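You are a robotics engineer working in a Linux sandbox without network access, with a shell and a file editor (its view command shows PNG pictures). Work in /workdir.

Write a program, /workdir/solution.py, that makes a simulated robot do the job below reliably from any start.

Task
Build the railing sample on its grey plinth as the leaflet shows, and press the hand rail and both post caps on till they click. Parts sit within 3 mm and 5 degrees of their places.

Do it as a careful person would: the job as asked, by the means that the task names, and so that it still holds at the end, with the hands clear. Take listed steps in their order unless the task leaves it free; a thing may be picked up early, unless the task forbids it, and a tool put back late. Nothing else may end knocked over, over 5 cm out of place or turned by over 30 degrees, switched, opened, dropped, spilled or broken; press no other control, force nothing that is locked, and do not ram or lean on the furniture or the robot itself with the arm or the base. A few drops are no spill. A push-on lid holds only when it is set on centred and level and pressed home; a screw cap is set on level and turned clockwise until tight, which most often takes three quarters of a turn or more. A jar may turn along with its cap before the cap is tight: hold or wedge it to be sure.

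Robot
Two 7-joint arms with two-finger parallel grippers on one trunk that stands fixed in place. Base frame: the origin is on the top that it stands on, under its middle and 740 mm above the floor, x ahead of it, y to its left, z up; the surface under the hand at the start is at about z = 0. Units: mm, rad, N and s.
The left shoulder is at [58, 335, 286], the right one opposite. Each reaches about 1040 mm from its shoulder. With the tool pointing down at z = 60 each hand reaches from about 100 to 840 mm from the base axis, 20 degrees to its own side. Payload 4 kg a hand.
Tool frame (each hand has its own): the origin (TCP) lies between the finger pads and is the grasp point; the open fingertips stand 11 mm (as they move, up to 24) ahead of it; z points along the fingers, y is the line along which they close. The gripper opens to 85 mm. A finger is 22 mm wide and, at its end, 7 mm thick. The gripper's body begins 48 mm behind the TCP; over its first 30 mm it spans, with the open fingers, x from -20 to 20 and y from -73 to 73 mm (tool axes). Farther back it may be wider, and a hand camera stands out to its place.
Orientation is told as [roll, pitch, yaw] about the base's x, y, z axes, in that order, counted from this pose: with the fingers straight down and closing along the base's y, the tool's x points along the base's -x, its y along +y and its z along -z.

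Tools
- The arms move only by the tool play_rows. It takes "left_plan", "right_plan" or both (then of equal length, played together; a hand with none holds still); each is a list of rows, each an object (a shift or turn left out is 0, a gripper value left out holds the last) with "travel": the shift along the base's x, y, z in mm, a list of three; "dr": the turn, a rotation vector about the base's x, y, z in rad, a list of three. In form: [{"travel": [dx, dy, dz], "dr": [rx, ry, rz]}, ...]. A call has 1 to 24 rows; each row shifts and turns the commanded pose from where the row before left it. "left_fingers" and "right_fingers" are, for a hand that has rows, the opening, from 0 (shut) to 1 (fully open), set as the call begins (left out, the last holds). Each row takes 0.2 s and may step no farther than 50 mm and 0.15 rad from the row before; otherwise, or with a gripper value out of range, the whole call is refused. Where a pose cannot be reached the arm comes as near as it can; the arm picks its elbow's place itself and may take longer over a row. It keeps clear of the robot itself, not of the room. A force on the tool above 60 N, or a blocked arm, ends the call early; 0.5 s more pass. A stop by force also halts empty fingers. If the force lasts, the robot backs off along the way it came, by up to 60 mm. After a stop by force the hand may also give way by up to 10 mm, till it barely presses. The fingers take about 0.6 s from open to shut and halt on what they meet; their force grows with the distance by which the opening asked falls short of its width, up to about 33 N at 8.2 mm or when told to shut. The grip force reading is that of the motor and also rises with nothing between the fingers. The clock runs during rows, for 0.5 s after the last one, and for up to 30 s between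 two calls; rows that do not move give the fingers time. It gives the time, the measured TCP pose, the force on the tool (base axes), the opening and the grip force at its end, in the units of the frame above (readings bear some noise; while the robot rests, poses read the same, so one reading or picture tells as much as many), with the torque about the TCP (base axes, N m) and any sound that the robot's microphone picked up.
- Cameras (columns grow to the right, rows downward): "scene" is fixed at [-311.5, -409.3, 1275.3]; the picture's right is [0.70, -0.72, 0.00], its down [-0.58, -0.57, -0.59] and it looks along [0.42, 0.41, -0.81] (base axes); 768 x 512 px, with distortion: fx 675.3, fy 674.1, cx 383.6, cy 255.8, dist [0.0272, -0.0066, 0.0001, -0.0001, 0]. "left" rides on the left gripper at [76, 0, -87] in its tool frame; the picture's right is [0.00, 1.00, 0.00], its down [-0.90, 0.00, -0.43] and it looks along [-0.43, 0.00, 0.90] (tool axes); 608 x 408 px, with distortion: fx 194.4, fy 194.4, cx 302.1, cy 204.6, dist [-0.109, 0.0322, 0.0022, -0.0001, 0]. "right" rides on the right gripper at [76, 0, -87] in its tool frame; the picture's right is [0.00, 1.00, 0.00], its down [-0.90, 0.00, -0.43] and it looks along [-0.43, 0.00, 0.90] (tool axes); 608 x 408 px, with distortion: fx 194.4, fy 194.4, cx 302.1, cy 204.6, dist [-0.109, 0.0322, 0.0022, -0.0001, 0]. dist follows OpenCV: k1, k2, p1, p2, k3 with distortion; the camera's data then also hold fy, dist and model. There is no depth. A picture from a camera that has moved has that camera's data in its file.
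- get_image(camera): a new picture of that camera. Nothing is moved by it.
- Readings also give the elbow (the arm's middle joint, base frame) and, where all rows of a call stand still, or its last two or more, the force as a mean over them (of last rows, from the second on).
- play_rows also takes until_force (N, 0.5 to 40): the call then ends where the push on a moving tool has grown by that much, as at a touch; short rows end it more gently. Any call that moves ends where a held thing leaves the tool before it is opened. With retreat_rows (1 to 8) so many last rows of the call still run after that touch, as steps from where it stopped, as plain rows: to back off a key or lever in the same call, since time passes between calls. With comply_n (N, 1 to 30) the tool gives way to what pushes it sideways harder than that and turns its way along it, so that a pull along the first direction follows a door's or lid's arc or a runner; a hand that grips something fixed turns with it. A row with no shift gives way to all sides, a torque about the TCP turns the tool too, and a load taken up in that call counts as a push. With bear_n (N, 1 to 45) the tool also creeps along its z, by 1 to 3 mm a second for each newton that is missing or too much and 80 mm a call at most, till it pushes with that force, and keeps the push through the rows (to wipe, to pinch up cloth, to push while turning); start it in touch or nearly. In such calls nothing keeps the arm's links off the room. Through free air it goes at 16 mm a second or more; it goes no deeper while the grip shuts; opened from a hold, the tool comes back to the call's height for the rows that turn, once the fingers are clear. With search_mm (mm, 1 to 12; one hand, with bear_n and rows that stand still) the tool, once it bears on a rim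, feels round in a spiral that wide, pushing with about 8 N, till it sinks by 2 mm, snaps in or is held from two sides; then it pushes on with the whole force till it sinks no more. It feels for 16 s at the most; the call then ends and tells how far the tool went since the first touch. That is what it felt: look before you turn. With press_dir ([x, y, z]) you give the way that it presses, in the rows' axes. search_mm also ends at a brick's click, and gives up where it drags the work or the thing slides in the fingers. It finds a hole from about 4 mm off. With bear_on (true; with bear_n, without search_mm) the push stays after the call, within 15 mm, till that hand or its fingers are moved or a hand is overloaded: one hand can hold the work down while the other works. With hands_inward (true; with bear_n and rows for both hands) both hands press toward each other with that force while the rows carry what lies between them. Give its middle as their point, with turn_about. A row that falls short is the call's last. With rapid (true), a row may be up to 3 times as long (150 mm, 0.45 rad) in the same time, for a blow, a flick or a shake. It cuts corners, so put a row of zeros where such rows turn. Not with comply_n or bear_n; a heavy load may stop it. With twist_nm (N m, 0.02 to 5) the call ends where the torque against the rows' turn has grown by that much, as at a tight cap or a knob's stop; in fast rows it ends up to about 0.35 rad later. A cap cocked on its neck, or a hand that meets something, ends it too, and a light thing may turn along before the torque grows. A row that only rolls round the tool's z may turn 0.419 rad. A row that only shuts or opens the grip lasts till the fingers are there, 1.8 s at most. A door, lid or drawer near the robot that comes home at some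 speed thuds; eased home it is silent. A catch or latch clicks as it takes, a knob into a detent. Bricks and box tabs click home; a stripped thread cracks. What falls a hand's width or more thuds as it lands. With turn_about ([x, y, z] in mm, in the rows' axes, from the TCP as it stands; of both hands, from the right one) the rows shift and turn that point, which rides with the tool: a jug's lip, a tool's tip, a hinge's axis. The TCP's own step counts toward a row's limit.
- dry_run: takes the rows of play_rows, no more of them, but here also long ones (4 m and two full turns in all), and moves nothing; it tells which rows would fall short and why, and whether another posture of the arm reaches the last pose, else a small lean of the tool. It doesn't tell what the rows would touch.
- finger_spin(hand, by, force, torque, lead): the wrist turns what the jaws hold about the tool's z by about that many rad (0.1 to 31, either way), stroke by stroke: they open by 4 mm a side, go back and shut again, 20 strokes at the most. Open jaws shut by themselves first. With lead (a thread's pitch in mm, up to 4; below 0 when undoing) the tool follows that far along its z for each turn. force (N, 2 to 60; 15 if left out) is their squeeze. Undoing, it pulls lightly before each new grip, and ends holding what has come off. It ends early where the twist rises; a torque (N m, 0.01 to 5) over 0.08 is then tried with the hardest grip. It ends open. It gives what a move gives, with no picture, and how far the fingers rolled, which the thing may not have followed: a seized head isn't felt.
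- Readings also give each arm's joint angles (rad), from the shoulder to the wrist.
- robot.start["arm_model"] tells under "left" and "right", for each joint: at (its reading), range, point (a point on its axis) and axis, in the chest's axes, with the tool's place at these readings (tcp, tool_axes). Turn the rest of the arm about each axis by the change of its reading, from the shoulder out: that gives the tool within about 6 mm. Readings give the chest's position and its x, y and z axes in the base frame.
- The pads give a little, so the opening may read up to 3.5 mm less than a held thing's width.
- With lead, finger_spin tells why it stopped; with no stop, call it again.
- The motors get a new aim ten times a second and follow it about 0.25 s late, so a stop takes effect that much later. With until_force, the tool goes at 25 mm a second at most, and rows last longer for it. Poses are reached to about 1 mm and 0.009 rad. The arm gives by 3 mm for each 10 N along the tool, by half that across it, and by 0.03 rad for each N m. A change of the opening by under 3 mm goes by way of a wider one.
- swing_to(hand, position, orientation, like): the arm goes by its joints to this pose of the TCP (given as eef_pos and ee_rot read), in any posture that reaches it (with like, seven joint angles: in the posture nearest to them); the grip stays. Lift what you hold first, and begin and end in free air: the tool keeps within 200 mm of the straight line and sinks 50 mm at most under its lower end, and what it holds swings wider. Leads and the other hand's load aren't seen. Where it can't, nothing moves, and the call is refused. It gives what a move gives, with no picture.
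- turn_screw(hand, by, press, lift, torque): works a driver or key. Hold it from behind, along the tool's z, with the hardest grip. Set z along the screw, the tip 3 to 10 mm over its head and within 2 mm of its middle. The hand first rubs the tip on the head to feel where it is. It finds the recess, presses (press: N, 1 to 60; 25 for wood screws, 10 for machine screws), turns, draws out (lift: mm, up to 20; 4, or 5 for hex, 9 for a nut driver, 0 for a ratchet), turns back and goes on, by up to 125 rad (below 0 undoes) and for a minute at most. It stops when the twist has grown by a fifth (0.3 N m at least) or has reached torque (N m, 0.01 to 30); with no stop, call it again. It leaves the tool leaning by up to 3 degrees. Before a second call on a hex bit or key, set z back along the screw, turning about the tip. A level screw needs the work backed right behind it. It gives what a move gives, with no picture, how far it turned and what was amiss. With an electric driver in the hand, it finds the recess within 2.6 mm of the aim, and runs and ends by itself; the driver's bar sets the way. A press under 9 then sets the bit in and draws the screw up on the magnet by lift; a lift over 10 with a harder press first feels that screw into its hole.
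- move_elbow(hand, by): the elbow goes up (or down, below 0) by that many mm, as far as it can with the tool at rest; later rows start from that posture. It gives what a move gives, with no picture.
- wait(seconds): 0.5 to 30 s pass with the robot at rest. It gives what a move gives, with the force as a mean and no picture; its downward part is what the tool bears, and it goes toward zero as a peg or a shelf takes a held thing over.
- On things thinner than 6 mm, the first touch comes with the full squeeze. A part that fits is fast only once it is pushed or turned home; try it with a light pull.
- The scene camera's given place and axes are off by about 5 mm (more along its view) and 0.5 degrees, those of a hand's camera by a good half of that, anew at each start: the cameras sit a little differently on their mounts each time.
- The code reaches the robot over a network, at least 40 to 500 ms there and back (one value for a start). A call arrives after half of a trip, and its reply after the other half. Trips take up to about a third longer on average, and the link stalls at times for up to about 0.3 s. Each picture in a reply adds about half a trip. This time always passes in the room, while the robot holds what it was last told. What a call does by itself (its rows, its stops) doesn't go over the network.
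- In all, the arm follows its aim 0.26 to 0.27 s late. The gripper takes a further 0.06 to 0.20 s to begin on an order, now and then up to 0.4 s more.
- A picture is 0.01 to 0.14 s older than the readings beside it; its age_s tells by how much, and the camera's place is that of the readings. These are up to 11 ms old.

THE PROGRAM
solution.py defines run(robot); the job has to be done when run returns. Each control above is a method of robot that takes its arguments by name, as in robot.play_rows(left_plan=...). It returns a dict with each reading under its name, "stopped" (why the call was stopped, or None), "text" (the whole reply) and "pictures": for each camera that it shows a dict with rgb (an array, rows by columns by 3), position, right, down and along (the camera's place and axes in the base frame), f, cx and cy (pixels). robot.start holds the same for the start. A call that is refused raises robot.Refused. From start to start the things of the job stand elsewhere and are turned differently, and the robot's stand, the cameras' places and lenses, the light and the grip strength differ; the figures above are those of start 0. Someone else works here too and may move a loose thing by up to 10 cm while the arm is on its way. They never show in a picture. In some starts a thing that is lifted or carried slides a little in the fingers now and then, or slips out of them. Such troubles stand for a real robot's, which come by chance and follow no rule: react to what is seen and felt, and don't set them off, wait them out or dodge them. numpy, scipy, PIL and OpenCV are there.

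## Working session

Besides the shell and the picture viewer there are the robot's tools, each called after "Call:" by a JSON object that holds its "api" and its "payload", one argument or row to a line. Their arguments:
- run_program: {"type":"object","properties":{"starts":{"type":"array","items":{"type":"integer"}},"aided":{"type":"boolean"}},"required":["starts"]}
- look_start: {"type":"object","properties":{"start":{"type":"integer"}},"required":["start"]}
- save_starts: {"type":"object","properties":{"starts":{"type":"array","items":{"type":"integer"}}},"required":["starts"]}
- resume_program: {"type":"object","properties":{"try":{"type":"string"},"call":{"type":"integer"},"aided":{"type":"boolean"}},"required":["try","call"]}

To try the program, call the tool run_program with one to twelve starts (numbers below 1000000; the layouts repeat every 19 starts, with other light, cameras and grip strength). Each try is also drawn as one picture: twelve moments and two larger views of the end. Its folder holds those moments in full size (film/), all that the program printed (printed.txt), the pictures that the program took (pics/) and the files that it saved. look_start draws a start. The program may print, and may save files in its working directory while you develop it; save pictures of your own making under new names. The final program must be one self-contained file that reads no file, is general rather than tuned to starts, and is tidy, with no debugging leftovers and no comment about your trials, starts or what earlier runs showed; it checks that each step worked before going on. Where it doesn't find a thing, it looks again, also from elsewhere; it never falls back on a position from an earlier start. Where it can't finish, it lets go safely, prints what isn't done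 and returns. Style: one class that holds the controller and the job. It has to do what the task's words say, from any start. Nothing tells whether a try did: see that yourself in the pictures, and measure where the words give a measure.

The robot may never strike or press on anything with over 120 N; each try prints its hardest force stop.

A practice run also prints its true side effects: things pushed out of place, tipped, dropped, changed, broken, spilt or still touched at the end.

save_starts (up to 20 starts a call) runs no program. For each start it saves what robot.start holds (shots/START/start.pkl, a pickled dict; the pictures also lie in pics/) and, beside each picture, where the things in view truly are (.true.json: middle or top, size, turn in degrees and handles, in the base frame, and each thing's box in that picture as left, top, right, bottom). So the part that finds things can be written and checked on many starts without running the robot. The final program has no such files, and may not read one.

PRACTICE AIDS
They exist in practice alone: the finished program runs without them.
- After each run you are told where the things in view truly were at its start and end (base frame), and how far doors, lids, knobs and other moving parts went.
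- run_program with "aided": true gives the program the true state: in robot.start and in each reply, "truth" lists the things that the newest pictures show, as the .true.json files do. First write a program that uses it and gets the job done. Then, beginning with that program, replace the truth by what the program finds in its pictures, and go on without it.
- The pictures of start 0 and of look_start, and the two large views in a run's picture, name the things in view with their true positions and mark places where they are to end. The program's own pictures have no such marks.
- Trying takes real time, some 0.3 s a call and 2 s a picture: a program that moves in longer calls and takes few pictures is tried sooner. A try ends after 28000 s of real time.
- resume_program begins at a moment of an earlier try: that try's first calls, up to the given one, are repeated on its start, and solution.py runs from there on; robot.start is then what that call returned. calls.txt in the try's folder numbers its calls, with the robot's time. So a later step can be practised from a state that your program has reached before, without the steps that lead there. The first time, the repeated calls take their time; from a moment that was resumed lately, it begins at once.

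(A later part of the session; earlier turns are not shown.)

Call:
{"api": "run_program", "payload": {
  "starts": [67,68,69,71,73,75,60,61,62,66,70]
}}

```text
start 67: the program ran to its end; ended at 2215 s after 1217 calls; force stops 0; side effects: none; picture: runs/025_start67/film.png
truly, at the start (base frame, mm): post skirt middle [130.0, 245.0, 9.0], turned -72.0 degrees; post sleeve middle [496.0, 226.0, 95.0], turned 122.0 degrees; foot block middle [187.0, 164.0, 12.0], turned 46.0 degrees; amber post light middle [300.0, -337.0, 21.0], turned -18.0 degrees; post skirt middle [480.0, -95.0, 9.0], turned -66.0 degrees; post sleeve middle [616.0, 80.0, 95.0], turned -42.0 degrees; foot block middle [214.0, -131.0, 12.0], turned 74.0 degrees; amber post light middle [227.0, 40.0, 21.0], turned 159.0 degrees; thick bottom rail middle [407.0, 425.0, 14.0], turned 0.0 degrees; silver top rail middle [333.0, 522.0, 9.0], turned -14.0 degrees; black baluster middle [382.0, -186.0, 71.0], turned -121.0 degrees; black baluster middle [413.0, -204.0, 71.0], turned -121.0 degrees; black baluster middle [444.0, -223.0, 71.0], turned -121.0 degrees; black baluster middle [475.0, -241.0, 71.0], turned -121.0 degrees; black baluster middle [506.0, -260.0, 71.0], turned -121.0 degrees; black baluster middle [537.0, -278.0, 71.0], turned -121.0 degrees
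truly, at the end (base frame, mm): post skirt middle [383.0, 19.0, 37.0], turned -91.0 degrees; post sleeve middle [383.0, 26.0, 127.0], turned 89.0 degrees; foot block middle [385.0, 224.0, 40.0], turned -1.0 degrees; amber post light middle [300.0, -337.0, 21.0], turned -18.0 degrees; post skirt middle [386.0, 319.0, 37.0], turned -1.0 degrees; post sleeve middle [386.0, 313.0, 127.0], turned -91.0 degrees; amber post light middle [209.0, 28.0, 21.0], turned 159.0 degrees; thick bottom rail middle [384.0, 169.0, 65.0], turned -91.0 degrees; silver top rail middle [384.0, 169.0, 177.0], turned -91.0 degrees; black baluster middle [385.0, 263.0, 120.0], turned -35.0 degrees; black baluster middle [385.0, 231.0, 120.0], turned -32.0 degrees; black baluster middle [383.0, 138.0, 120.0], turned -25.0 degrees; black baluster middle [384.0, 200.0, 120.0], turned -54.0 degrees; black baluster middle [384.0, 169.0, 120.0], turned -47.0 degrees; post cap middle [182.0, 326.0, 13.0], turned 169.0 degrees; post cap middle [56.0, 440.0, 13.0], turned 98.0 degrees
Trying again: the place is out of the right arm's reach.
Trying again: the baluster slipped out of the fingers.
Trying again: the hand rail had to be drawn into the open.
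Trying again: the hand rail slipped out of the fingers.
Trying again: the hand rail has been moved.
Trying again: the hand rail has slid in the fingers.
Trying again: the hand rail has been moved.
Trying again: the hand rail has been moved.
Trying again: the hand rail has slid in the fingers.
Trying again: the hand rail does not go on.
Trying again: the hand rail does not go on.
Trying again: the hand rail has been moved.
Trying again: the hand rail does not go on.
Trying again: the hand rail does not go on.
Trying again: the hand rail has been moved.
Trying again: the hand rail slipped out of the fingers.
Giving up: the hand rail has been moved.
Not set on: 1 x hand rail, 2 x light, 2 x cap.
built 15 cpu 542

start 68: the program ran to its end; ended at 1183 s after 661 calls; force stops 0; side effects: none; picture: runs/025_start68/film.png
truly, at the start (base frame, mm): post skirt middle [104.0, 137.0, 9.0], turned 140.0 degrees; post sleeve middle [226.0, 58.0, 95.0], turned 150.0 degrees; foot block middle [487.0, 243.0, 12.0], turned -173.0 degrees; amber post light middle [99.0, 27.0, 21.0], turned -70.0 degrees; post skirt middle [464.0, -418.0, 9.0], turned 99.0 degrees; post sleeve middle [492.0, -51.0, 95.0], turned 69.0 degrees; foot block middle [373.0, -161.0, 12.0], turned -90.0 degrees; amber post light middle [579.0, -124.0, 21.0], turned -23.0 degrees; thick bottom rail middle [352.0, 324.0, 14.0], turned 4.0 degrees; silver top rail middle [403.0, 389.0, 9.0], turned 1.0 degrees; black baluster middle [300.0, -280.0, 71.0], turned -96.0 degrees; black baluster middle [336.0, -284.0, 71.0], turned -96.0 degrees; black baluster middle [372.0, -287.0, 71.0], turned -96.0 degrees; black baluster middle [407.0, -291.0, 71.0], turned -96.0 degrees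; black baluster middle [443.0, -294.0, 71.0], turned -96.0 degrees; black baluster middle [479.0, -298.0, 71.0], turned -96.0 degrees
truly, at the end (base frame, mm): post skirt middle [387.0, 220.0, 37.0], turned 90.0 degrees; post sleeve middle [387.0, 213.0, 127.0], turned -90.0 degrees; foot block middle [387.0, 126.0, 40.0], turned 180.0 degrees; amber post light middle [388.0, 220.0, 231.0], turned 0.0 degrees; post skirt middle [387.0, -80.0, 37.0], turned 180.0 degrees; post sleeve middle [387.0, -73.0, 127.0], turned 90.0 degrees; foot block middle [387.0, 15.0, 40.0], turned -90.0 degrees; amber post light middle [387.0, -80.0, 231.0], turned 0.0 degrees; thick bottom rail middle [388.0, 69.0, 65.0], turned -90.0 degrees; black baluster middle [387.0, 163.0, 120.0], turned 2.0 degrees; black baluster middle [388.0, 131.0, 120.0], turned 4.0 degrees; black baluster middle [388.0, 7.0, 120.0], turned -41.0 degrees; black baluster middle [387.0, 100.0, 120.0], turned -57.0 degrees; black baluster middle [388.0, -24.0, 120.0], turned -96.0 degrees; black baluster middle [388.0, 39.0, 120.0], turned -64.0 degrees; black baluster middle [388.0, 70.0, 120.0], turned -18.0 degrees
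Trying again: the skirt is not where it was.
Trying again: the baluster has slid in the fingers.
Trying again: the cap had to be drawn into the open.
The railing is built.
built 20 cpu 243

start 69: the program ran to its end; ended at 2180 s after 1198 calls; force stops 0; side effects: none; picture: runs/025_start69/film.png
truly, at the start (base frame, mm): post skirt middle [207.0, 492.0, 9.0], turned 178.0 degrees; post sleeve middle [138.0, -160.0, 95.0], turned -71.0 degrees; foot block middle [447.0, 399.0, 12.0], turned -17.0 degrees; amber post light middle [80.0, 144.0, 21.0], turned -141.0 degrees; post skirt middle [404.0, 53.0, 9.0], turned 81.0 degrees; post sleeve middle [605.0, 150.0, 95.0], turned 82.0 degrees; foot block middle [457.0, 334.0, 12.0], turned 80.0 degrees; amber post light middle [171.0, 314.0, 21.0], turned 83.0 degrees; thick bottom rail middle [353.0, 573.0, 14.0], turned 1.0 degrees; silver top rail middle [314.0, 647.0, 9.0], turned 2.0 degrees; black baluster middle [300.0, -105.0, 71.0], turned -78.0 degrees; black baluster middle [335.0, -98.0, 71.0], turned -78.0 degrees; black baluster middle [370.0, -90.0, 71.0], turned -78.0 degrees; black baluster middle [405.0, -83.0, 71.0], turned -78.0 degrees; black baluster middle [441.0, -75.0, 71.0], turned -78.0 degrees; black baluster middle [476.0, -67.0, 71.0], turned -78.0 degrees
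truly, at the end (base frame, mm): post skirt middle [337.0, 470.0, 37.0], turned -180.0 degrees; post sleeve middle [344.0, 471.0, 127.0], turned 0.0 degrees; foot block middle [337.0, 375.0, 40.0], turned 0.0 degrees; amber post light middle [80.0, 144.0, 21.0], turned -141.0 degrees; post skirt middle [337.0, 170.0, 37.0], turned 90.0 degrees; post sleeve middle [338.0, 177.0, 127.0], turned 90.0 degrees; foot block middle [337.0, 265.0, 40.0], turned 90.0 degrees; amber post light middle [171.0, 314.0, 21.0], turned 83.0 degrees; thick bottom rail middle [338.0, 319.0, 65.0], turned -90.0 degrees; silver top rail middle [338.0, 322.0, 157.0], turned -90.0 degrees; black baluster middle [338.0, 413.0, 120.0], turned 9.0 degrees; black baluster middle [338.0, 259.0, 120.0], turned -28.0 degrees; black baluster middle [338.0, 228.0, 120.0], turned -29.0 degrees; black baluster middle [338.0, 290.0, 120.0], turned -9.0 degrees; black baluster middle [338.0, 321.0, 120.0], turned -9.0 degrees; black baluster middle [338.0, 352.0, 120.0], turned 9.0 degrees
Trying again: the place is out of the left arm's reach.
Trying again: the hand rail does not go on.
Trying again: the plinth is not where it was.
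Trying again: the hand rail slipped out of the fingers.
Trying again: the hand rail does not go on.
Trying again: the plinth is not where it was.
Trying again: the plinth is not where it was.
Trying again: the hand rail does not go on.
Trying again: the plinth is not where it was.
Trying again: the hand rail does not go on.
Trying again: the plinth is not where it was.
Trying again: the hand rail does not go on.
Trying again: the plinth is not where it was.
Trying again: the hand rail does not go on.
Trying again: the plinth is not where it was.
Giving up: the hand rail does not go on.
Not set on: 1 x hand rail, 2 x light, 2 x cap.
built 15 cpu 360

start 71: the program ran to its end; ended at 1379 s after 678 calls; force stops 0; side effects: none; picture: runs/025_start71/film.png
truly, at the start (base frame, mm): post skirt middle [204.0, 254.0, 9.0], turned 94.0 degrees; post sleeve middle [154.0, -181.0, 95.0], turned 56.0 degrees; foot block middle [230.0, 64.0, 12.0], turned -107.0 degrees; amber post light middle [209.0, -64.0, 21.0], turned 148.0 degrees; post skirt middle [211.0, 141.0, 9.0], turned 49.0 degrees; post sleeve middle [442.0, -31.0, 95.0], turned 19.0 degrees; foot block middle [133.0, -19.0, 12.0], turned 118.0 degrees; amber post light middle [73.0, -73.0, 21.0], turned 160.0 degrees; thick bottom rail middle [263.0, 360.0, 14.0], turned -179.0 degrees; silver top rail middle [330.0, 424.0, 9.0], turned -7.0 degrees; black baluster middle [363.0, -316.0, 71.0], turned -71.0 degrees; black baluster middle [397.0, -304.0, 71.0], turned -71.0 degrees; black baluster middle [431.0, -293.0, 71.0], turned -71.0 degrees; black baluster middle [465.0, -281.0, 71.0], turned -71.0 degrees; black baluster middle [499.0, -269.0, 71.0], turned -71.0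 degrees; black baluster middle [533.0, -258.0, 71.0], turned -71.0 degrees
truly, at the end (base frame, mm): post skirt middle [337.0, -29.0, 37.0], turned 0.0 degrees; post sleeve middle [337.0, 263.0, 127.0], turned -90.0 degrees; foot block middle [337.0, 65.0, 40.0], turned -90.0 degrees; amber post light middle [337.0, -30.0, 231.0], turned 90.0 degrees; post skirt middle [337.0, 270.0, 37.0], turned 0.0 degrees; post sleeve middle [337.0, -23.0, 127.0], turned 90.0 degrees; foot block middle [336.0, 176.0, 40.0], turned 180.0 degrees; amber post light middle [336.0, 270.0, 231.0], turned 90.0 degrees; thick bottom rail middle [336.0, 121.0, 65.0], turned 90.0 degrees; silver top rail middle [337.0, 120.0, 177.0], turned -90.0 degrees; black baluster middle [337.0, 28.0, 120.0], turned -38.0 degrees; black baluster middle [336.0, 214.0, 120.0], turned 6.0 degrees; black baluster middle [336.0, 183.0, 120.0], turned 2.0 degrees; black baluster middle [336.0, 152.0, 120.0], turned 5.0 degrees; black baluster middle [337.0, 59.0, 120.0], turned 22.0 degrees; black baluster middle [337.0, 121.0, 120.0], turned 0.0 degrees
Trying again: the skirt is not where it was.
Trying again: the baluster slipped out of the fingers.
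Trying again: the hand rail slipped out of the fingers.
The railing is built.
built 20 cpu 311

start 73: the program ran to its end; ended at 1257 s after 624 calls; force stops 0; side effects: none; picture: runs/025_start73/film.png
truly, at the start (base frame, mm): post skirt middle [129.0, 228.0, 9.0], turned 173.0 degrees; post sleeve middle [415.0, -382.0, 95.0], turned 133.0 degrees; foot block middle [112.0, 30.0, 12.0], turned 71.0 degrees; amber post light middle [105.0, -463.0, 21.0], turned -4.0 degrees; post skirt middle [566.0, -203.0, 9.0], turned 148.0 degrees; post sleeve middle [453.0, -204.0, 95.0], turned 15.0 degrees; foot block middle [153.0, -161.0, 12.0], turned 14.0 degrees; amber post light middle [218.0, -278.0, 21.0], turned 80.0 degrees; thick bottom rail middle [330.0, 173.0, 14.0], turned -8.0 degrees; silver top rail middle [339.0, 242.0, 9.0], turned 2.0 degrees; black baluster middle [220.0, -515.0, 71.0], turned -80.0 degrees; black baluster middle [256.0, -509.0, 71.0], turned -80.0 degrees; black baluster middle [291.0, -502.0, 71.0], turned -80.0 degrees; black baluster middle [327.0, -496.0, 71.0], turned -80.0 degrees; black baluster middle [362.0, -489.0, 71.0], turned -80.0 degrees; black baluster middle [397.0, -483.0, 71.0], turned -80.0 degrees
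truly, at the end (base frame, mm): post skirt middle [338.0, 70.0, 37.0], turned -180.0 degrees; post sleeve middle [337.0, 63.0, 127.0], turned -90.0 degrees; foot block middle [337.0, -25.0, 40.0], turned 90.0 degrees; amber post light middle [338.0, -231.0, 231.0], turned 0.0 degrees; post skirt middle [338.0, -230.0, 37.0], turned 180.0 degrees; post sleeve middle [337.0, -223.0, 127.0], turned 90.0 degrees; foot block middle [337.0, -135.0, 40.0], turned 0.0 degrees; amber post light middle [338.0, 70.0, 231.0], turned 90.0 degrees; thick bottom rail middle [337.0, -79.0, 65.0], turned -90.0 degrees; black baluster middle [337.0, 13.0, 120.0], turned 8.0 degrees; black baluster middle [338.0, -18.0, 120.0], turned -9.0 degrees; black baluster middle [337.0, -49.0, 120.0], turned -4.0 degrees; black baluster middle [338.0, -80.0, 120.0], turned -12.0 degrees; black baluster middle [338.0, -111.0, 120.0], turned 13.0 degrees; black baluster middle [338.0, -142.0, 120.0], turned -1.0 degrees; black baluster middle [338.0, -172.0, 120.0], turned -5.0 degrees
Trying again: the left arm finds no free way.
The railing is built.
built 20 cpu 328

start 75: the program ran to its end; ended at 1256 s after 582 calls; force stops 0; side effects: none; picture: runs/025_start75/film.png
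truly, at the start (base frame, mm): post skirt middle [230.0, 183.0, 9.0], turned 144.0 degrees; post sleeve middle [642.0, -169.0, 95.0], turned -7.0 degrees; foot block middle [214.0, -15.0, 12.0], turned 58.0 degrees; amber post light middle [127.0, 17.0, 21.0], turned -44.0 degrees; post skirt middle [538.0, -97.0, 9.0], turned 174.0 degrees; post sleeve middle [532.0, 12.0, 95.0], turned 76.0 degrees; foot block middle [388.0, -205.0, 12.0], turned -105.0 degrees; amber post light middle [68.0, -140.0, 21.0], turned -15.0 degrees; thick bottom rail middle [326.0, 304.0, 14.0], turned 0.0 degrees; silver top rail middle [402.0, 369.0, 9.0], turned 6.0 degrees; black baluster middle [426.0, -323.0, 71.0], turned -82.0 degrees; black baluster middle [461.0, -318.0, 71.0], turned -82.0 degrees; black baluster middle [497.0, -313.0, 71.0], turned -82.0 degrees; black baluster middle [533.0, -308.0, 71.0], turned -82.0 degrees; black baluster middle [568.0, -303.0, 71.0], turned -82.0 degrees; black baluster middle [604.0, -298.0, 71.0], turned -82.0 degrees
truly, at the end (base frame, mm): post skirt middle [387.0, 221.0, 37.0], turned -180.0 degrees; post sleeve middle [386.0, 213.0, 127.0], turned -90.0 degrees; foot block middle [387.0, 16.0, 40.0], turned 90.0 degrees; foot block middle [387.0, 125.0, 40.0], turned -90.0 degrees; amber post light middle [386.0, 220.0, 231.0], turned 0.0 degrees; thick bottom rail middle [387.0, 70.0, 65.0], turned -90.0 degrees; black baluster middle [387.0, 163.0, 120.0], turned 92.0 degrees; black baluster middle [387.0, 132.0, 120.0], turned -39.0 degrees; black baluster middle [387.0, 101.0, 120.0], turned -30.0 degrees; black baluster middle [387.0, 70.0, 120.0], turned -35.0 degrees; black baluster middle [387.0, 39.0, 120.0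], turned -53.0 degrees; black baluster middle [386.0, 8.0, 120.0], turned -50.0 degrees; post cap middle [386.0, 220.0, 257.0], turned 90.0 degrees; brown hand rail middle [387.0, 71.0, 187.0], turned -90.0 degrees; gold hub middle [209.0, -675.0, 17.0], turned -90.0 degrees; short point middle [298.0, -625.0, 11.0], turned -88.0 degrees
Trying again: the baluster slipped out of the fingers.
The railing is built.
built 20 cpu 316

start 60: the program ran to its end; ended at 1180 s after 664 calls; force stops 0; side effects: none; picture: runs/025_start60/film.png
truly, at the start (base frame, mm): post skirt middle [204.0, 81.0, 9.0], turned 168.0 degrees; post sleeve middle [522.0, -61.0, 95.0], turned -23.0 degrees; foot block middle [127.0, 107.0, 12.0], turned 95.0 degrees; amber post light middle [254.0, -171.0, 21.0], turned -118.0 degrees; post skirt middle [144.0, -85.0, 9.0], turned -163.0 degrees; post sleeve middle [616.0, -198.0, 95.0], turned -4.0 degrees; foot block middle [221.0, 246.0, 12.0], turned 97.0 degrees; amber post light middle [253.0, -2.0, 21.0], turned 163.0 degrees; thick bottom rail middle [403.0, 360.0, 14.0], turned 5.0 degrees; silver top rail middle [406.0, 419.0, 9.0], turned 1.0 degrees; black baluster middle [255.0, -275.0, 71.0], turned -100.0 degrees; black baluster middle [290.0, -282.0, 71.0], turned -100.0 degrees; black baluster middle [326.0, -288.0, 71.0], turned -100.0 degrees; black baluster middle [361.0, -294.0, 71.0], turned -100.0 degrees; black baluster middle [396.0, -301.0, 71.0], turned -100.0 degrees; black baluster middle [432.0, -307.0, 71.0], turned -100.0 degrees
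truly, at the end (base frame, mm): post skirt middle [384.0, -29.0, 37.0], turned 89.0 degrees; post sleeve middle [386.0, 264.0, 127.0], turned -91.0 degrees; foot block middle [385.0, 65.0, 40.0], turned 90.0 degrees; amber post light middle [387.0, 270.0, 231.0], turned -90.0 degrees; post skirt middle [386.0, 271.0, 37.0], turned 0.0 degrees; post sleeve middle [384.0, -23.0, 127.0], turned 90.0 degrees; foot block middle [386.0, 175.0, 40.0], turned 90.0 degrees; amber post light middle [384.0, -29.0, 231.0], turned 180.0 degrees; thick bottom rail middle [385.0, 121.0, 65.0], turned -90.0 degrees; silver top rail middle [385.0, 120.0, 177.0], turned -90.0 degrees; black baluster middle [385.0, 214.0, 120.0], turned 28.0 degrees; black baluster middle [385.0, 183.0, 120.0], turned 7.0 degrees; black baluster middle [385.0, 152.0, 120.0], turned 2.0 degrees; black baluster middle [384.0, 28.0, 120.0], turned -40.0 degrees; black baluster middle [384.0, 121.0, 120.0], turned -7.0 degrees; black baluster middle [384.0, 58.0, 120.0], turned -27.0 degrees
Trying again: the skirt has slid in the fingers.
The railing is built.
built 20 cpu 238

start 61: the program ran to its end; ended at 1199 s after 569 calls; force stops 0; side effects: none; picture: runs/025_start61/film.png
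truly, at the start (base frame, mm): post skirt middle [259.0, 147.0, 9.0], turned -142.0 degrees; post sleeve middle [512.0, 134.0, 95.0], turned 123.0 degrees; foot block middle [151.0, 313.0, 12.0], turned -94.0 degrees; amber post light middle [138.0, -13.0, 21.0], turned 34.0 degrees; post skirt middle [134.0, -124.0, 9.0], turned -151.0 degrees; post sleeve middle [479.0, -109.0, 95.0], turned -66.0 degrees; foot block middle [506.0, 297.0, 12.0], turned 153.0 degrees; amber post light middle [263.0, -51.0, 21.0], turned 46.0 degrees; thick bottom rail middle [388.0, 442.0, 14.0], turned -1.0 degrees; silver top rail middle [407.0, 488.0, 9.0], turned 0.0 degrees; black baluster middle [282.0, -203.0, 71.0], turned -91.0 degrees; black baluster middle [318.0, -203.0, 71.0], turned -91.0 degrees; black baluster middle [354.0, -204.0, 71.0], turned -91.0 degrees; black baluster middle [390.0, -205.0, 71.0], turned -91.0 degrees; black baluster middle [426.0, -206.0, 71.0], turned -91.0 degrees; black baluster middle [462.0, -206.0, 71.0], turned -91.0 degrees
truly, at the end (base frame, mm): post skirt middle [388.0, 21.0, 37.0], turned 179.0 degrees; post sleeve middle [388.0, 28.0, 127.0], turned 89.0 degrees; foot block middle [390.0, 225.0, 40.0], turned 179.0 degrees; amber post light middle [391.0, 321.0, 231.0], turned 89.0 degrees; post skirt middle [392.0, 321.0, 37.0], turned -91.0 degrees; post sleeve middle [391.0, 314.0, 127.0], turned -91.0 degrees; foot block middle [389.0, 116.0, 40.0], turned 89.0 degrees; amber post light middle [388.0, 21.0, 231.0], turned 89.0 degrees; thick bottom rail middle [390.0, 171.0, 65.0], turned -91.0 degrees; silver top rail middle [390.0, 171.0, 177.0], turned -91.0 degrees; black baluster middle [391.0, 264.0, 120.0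], turned -120.0 degrees; black baluster middle [389.0, 171.0, 120.0], turned -28.0 degrees; black baluster middle [388.0, 78.0, 120.0], turned -31.0 degrees; black baluster middle [389.0, 109.0, 120.0], turned -36.0 degrees; black baluster middle [389.0, 140.0, 120.0], turned -22.0 degrees; black baluster middle [390.0, 202.0, 120.0], turned 3.0 degrees
The railing is built.
built 20 cpu 200

start 62: the program ran to its end; ended at 1071 s after 580 calls; force stops 0; side effects: none; picture: runs/025_start62/film.png
truly, at the start (base frame, mm): post skirt middle [265.0, -5.0, 9.0], turned 130.0 degrees; post sleeve middle [650.0, 52.0, 95.0], turned -4.0 degrees; foot block middle [159.0, 117.0, 12.0], turned -28.0 degrees; amber post light middle [577.0, -49.0, 21.0], turned 170.0 degrees; post skirt middle [115.0, -218.0, 9.0], turned -172.0 degrees; post sleeve middle [482.0, -178.0, 95.0], turned 11.0 degrees; foot block middle [496.0, 167.0, 12.0], turned -139.0 degrees; amber post light middle [247.0, 80.0, 21.0], turned -10.0 degrees; thick bottom rail middle [376.0, 309.0, 14.0], turned -2.0 degrees; silver top rail middle [382.0, 362.0, 9.0], turned -1.0 degrees; black baluster middle [235.0, -338.0, 71.0], turned -103.0 degrees; black baluster middle [271.0, -346.0, 71.0], turned -103.0 degrees; black baluster middle [306.0, -353.0, 71.0], turned -103.0 degrees; black baluster middle [341.0, -361.0, 71.0], turned -103.0 degrees; black baluster middle [376.0, -369.0, 71.0], turned -103.0 degrees; black baluster middle [411.0, -377.0, 71.0], turned -103.0 degrees
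truly, at the end (base frame, mm): post skirt middle [386.0, -80.0, 37.0], turned 90.0 degrees; post sleeve middle [387.0, 214.0, 127.0], turned -90.0 degrees; foot block middle [387.0, 16.0, 40.0], turned -90.0 degrees; amber post light middle [386.0, -80.0, 231.0], turned 180.0 degrees; post skirt middle [387.0, 221.0, 37.0], turned -90.0 degrees; post sleeve middle [387.0, -73.0, 127.0], turned 90.0 degrees; foot block middle [387.0, 126.0, 40.0], turned -90.0 degrees; amber post light middle [387.0, 221.0, 231.0], turned 0.0 degrees; thick bottom rail middle [386.0, 70.0, 65.0], turned -90.0 degrees; silver top rail middle [386.0, 71.0, 177.0], turned -90.0 degrees; black baluster middle [387.0, 163.0, 120.0], turned 3.0 degrees; black baluster middle [386.0, 132.0, 120.0], turned 11.0 degrees; black baluster middle [387.0, 101.0, 120.0], turned 4.0 degrees; black baluster middle [386.0, 8.0, 120.0], turned -27.0 degrees; black baluster middle [386.0, 70.0, 120.0], turned -24.0 degrees; black baluster middle [386.0, 39.0, 120.0], turned -60.0 degrees
The railing is built.
built 20 cpu 212

start 66: the program ran to its end; ended at 1335 s after 698 calls; force stops 0; side effects: none; picture: runs/025_start66/film.png
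truly, at the start (base frame, mm): post skirt middle [134.0, 232.0, 9.0], turned 4.0 degrees; post sleeve middle [493.0, 37.0, 95.0], turned 165.0 degrees; foot block middle [222.0, 298.0, 12.0], turned -98.0 degrees; amber post light middle [160.0, -125.0, 21.0], turned -14.0 degrees; post skirt middle [194.0, 104.0, 9.0], turned 172.0 degrees; post sleeve middle [163.0, -298.0, 95.0], turned -65.0 degrees; foot block middle [302.0, 67.0, 12.0], turned -142.0 degrees; amber post light middle [230.0, -124.0, 21.0], turned 3.0 degrees; thick bottom rail middle [395.0, 423.0, 14.0], turned -4.0 degrees; silver top rail middle [358.0, 491.0, 9.0], turned -2.0 degrees; black baluster middle [353.0, -129.0, 71.0], turned -89.0 degrees; black baluster middle [389.0, -129.0, 71.0], turned -89.0 degrees; black baluster middle [425.0, -128.0, 71.0], turned -89.0 degrees; black baluster middle [461.0, -128.0, 71.0], turned -89.0 degrees; black baluster middle [497.0, -128.0, 71.0], turned -89.0 degrees; black baluster middle [533.0, -127.0, 71.0], turned -89.0 degrees
truly, at the end (base frame, mm): post skirt middle [387.0, 320.0, 37.0], turned 0.0 degrees; post sleeve middle [387.0, 27.0, 127.0], turned 90.0 degrees; foot block middle [387.0, 225.0, 40.0], turned -90.0 degrees; amber post light middle [386.0, 319.0, 231.0], turned 90.0 degrees; post skirt middle [387.0, 20.0, 37.0], turned 90.0 degrees; post sleeve middle [386.0, 313.0, 127.0], turned -90.0 degrees; foot block middle [387.0, 115.0, 40.0], turned -180.0 degrees; amber post light middle [386.0, 20.0, 231.0], turned 0.0 degrees; thick bottom rail middle [386.0, 169.0, 65.0], turned -90.0 degrees; silver top rail middle [386.0, 170.0, 177.0], turned -90.0 degrees; black baluster middle [386.0, 107.0, 120.0],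 turned -63.0 degrees; black baluster middle [386.0, 138.0, 120.0], turned -29.0 degrees; black baluster middle [386.0, 200.0, 120.0], turned -44.0 degrees; black baluster middle [386.0, 231.0, 120.0], turned -35.0 degrees; black baluster middle [386.0, 262.0, 120.0], turned -14.0 degrees; black baluster middle [386.0, 169.0, 120.0], turned 4.0 degrees
Trying again: the block slipped out of the fingers.
Trying again: the baluster slipped out of the fingers.
Trying again: the baluster slipped out of the fingers.
The railing is built.
built 20 cpu 244

start 70: the program ran to its end; ended at 1119 s after 582 calls; force stops 0; side effects: none; picture: runs/025_start70/film.png
truly, at the start (base frame, mm): post skirt middle [47.0, 715.0, 9.0], turned 20.0 degrees; post sleeve middle [231.0, 181.0, 95.0], turned -180.0 degrees; foot block middle [87.0, 516.0, 12.0], turned 45.0 degrees; amber post light middle [-9.0, 433.0, 21.0], turned 179.0 degrees; post skirt middle [180.0, 319.0, 9.0], turned -119.0 degrees; post sleeve middle [492.0, 527.0, 95.0], turned 3.0 degrees; foot block middle [144.0, 549.0, 12.0], turned -46.0 degrees; amber post light middle [183.0, 88.0, 21.0], turned -51.0 degrees; thick bottom rail middle [340.0, 791.0, 14.0], turned -1.0 degrees; silver top rail middle [352.0, 857.0, 9.0], turned -1.0 degrees; black baluster middle [343.0, 152.0, 71.0], turned -112.0 degrees; black baluster middle [376.0, 139.0, 71.0], turned -112.0 degrees; black baluster middle [410.0, 126.0, 71.0], turned -112.0 degrees; black baluster middle [443.0, 112.0, 71.0], turned -112.0 degrees; black baluster middle [476.0, 99.0, 71.0], turned -112.0 degrees; black baluster middle [510.0, 86.0, 71.0], turned -112.0 degrees
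truly, at the end (base frame, mm): post skirt middle [336.0, 671.0, 37.0], turned 0.0 degrees; post sleeve middle [336.0, 377.0, 127.0], turned 90.0 degrees; foot block middle [336.0, 466.0, 40.0], turned 90.0 degrees; post skirt middle [337.0, 370.0, 37.0], turned -90.0 degrees; post sleeve middle [337.0, 664.0, 127.0], turned -90.0 degrees; foot block middle [336.0, 576.0, 40.0], turned -90.0 degrees; amber post light middle [337.0, 369.0, 231.0], turned 0.0 degrees; thick bottom rail middle [337.0, 519.0, 65.0], turned -90.0 degrees; black baluster middle [337.0, 612.0, 120.0], turned -32.0 degrees; black baluster middle [337.0, 581.0, 120.0], turned -31.0 degrees; black baluster middle [337.0, 550.0, 120.0], turned -31.0 degrees; black baluster middle [336.0, 457.0, 120.0], turned -41.0 degrees; black baluster middle [337.0, 519.0, 120.0], turned -35.0 degrees; black baluster middle [336.0, 488.0, 120.0], turned -34.0 degrees; black baluster middle [336.0, 426.0, 120.0], turned -26.0 degrees; post cap middle [337.0, 369.0, 257.0], turned -180.0 degrees
The railing is built.
built 20 cpu 184
```

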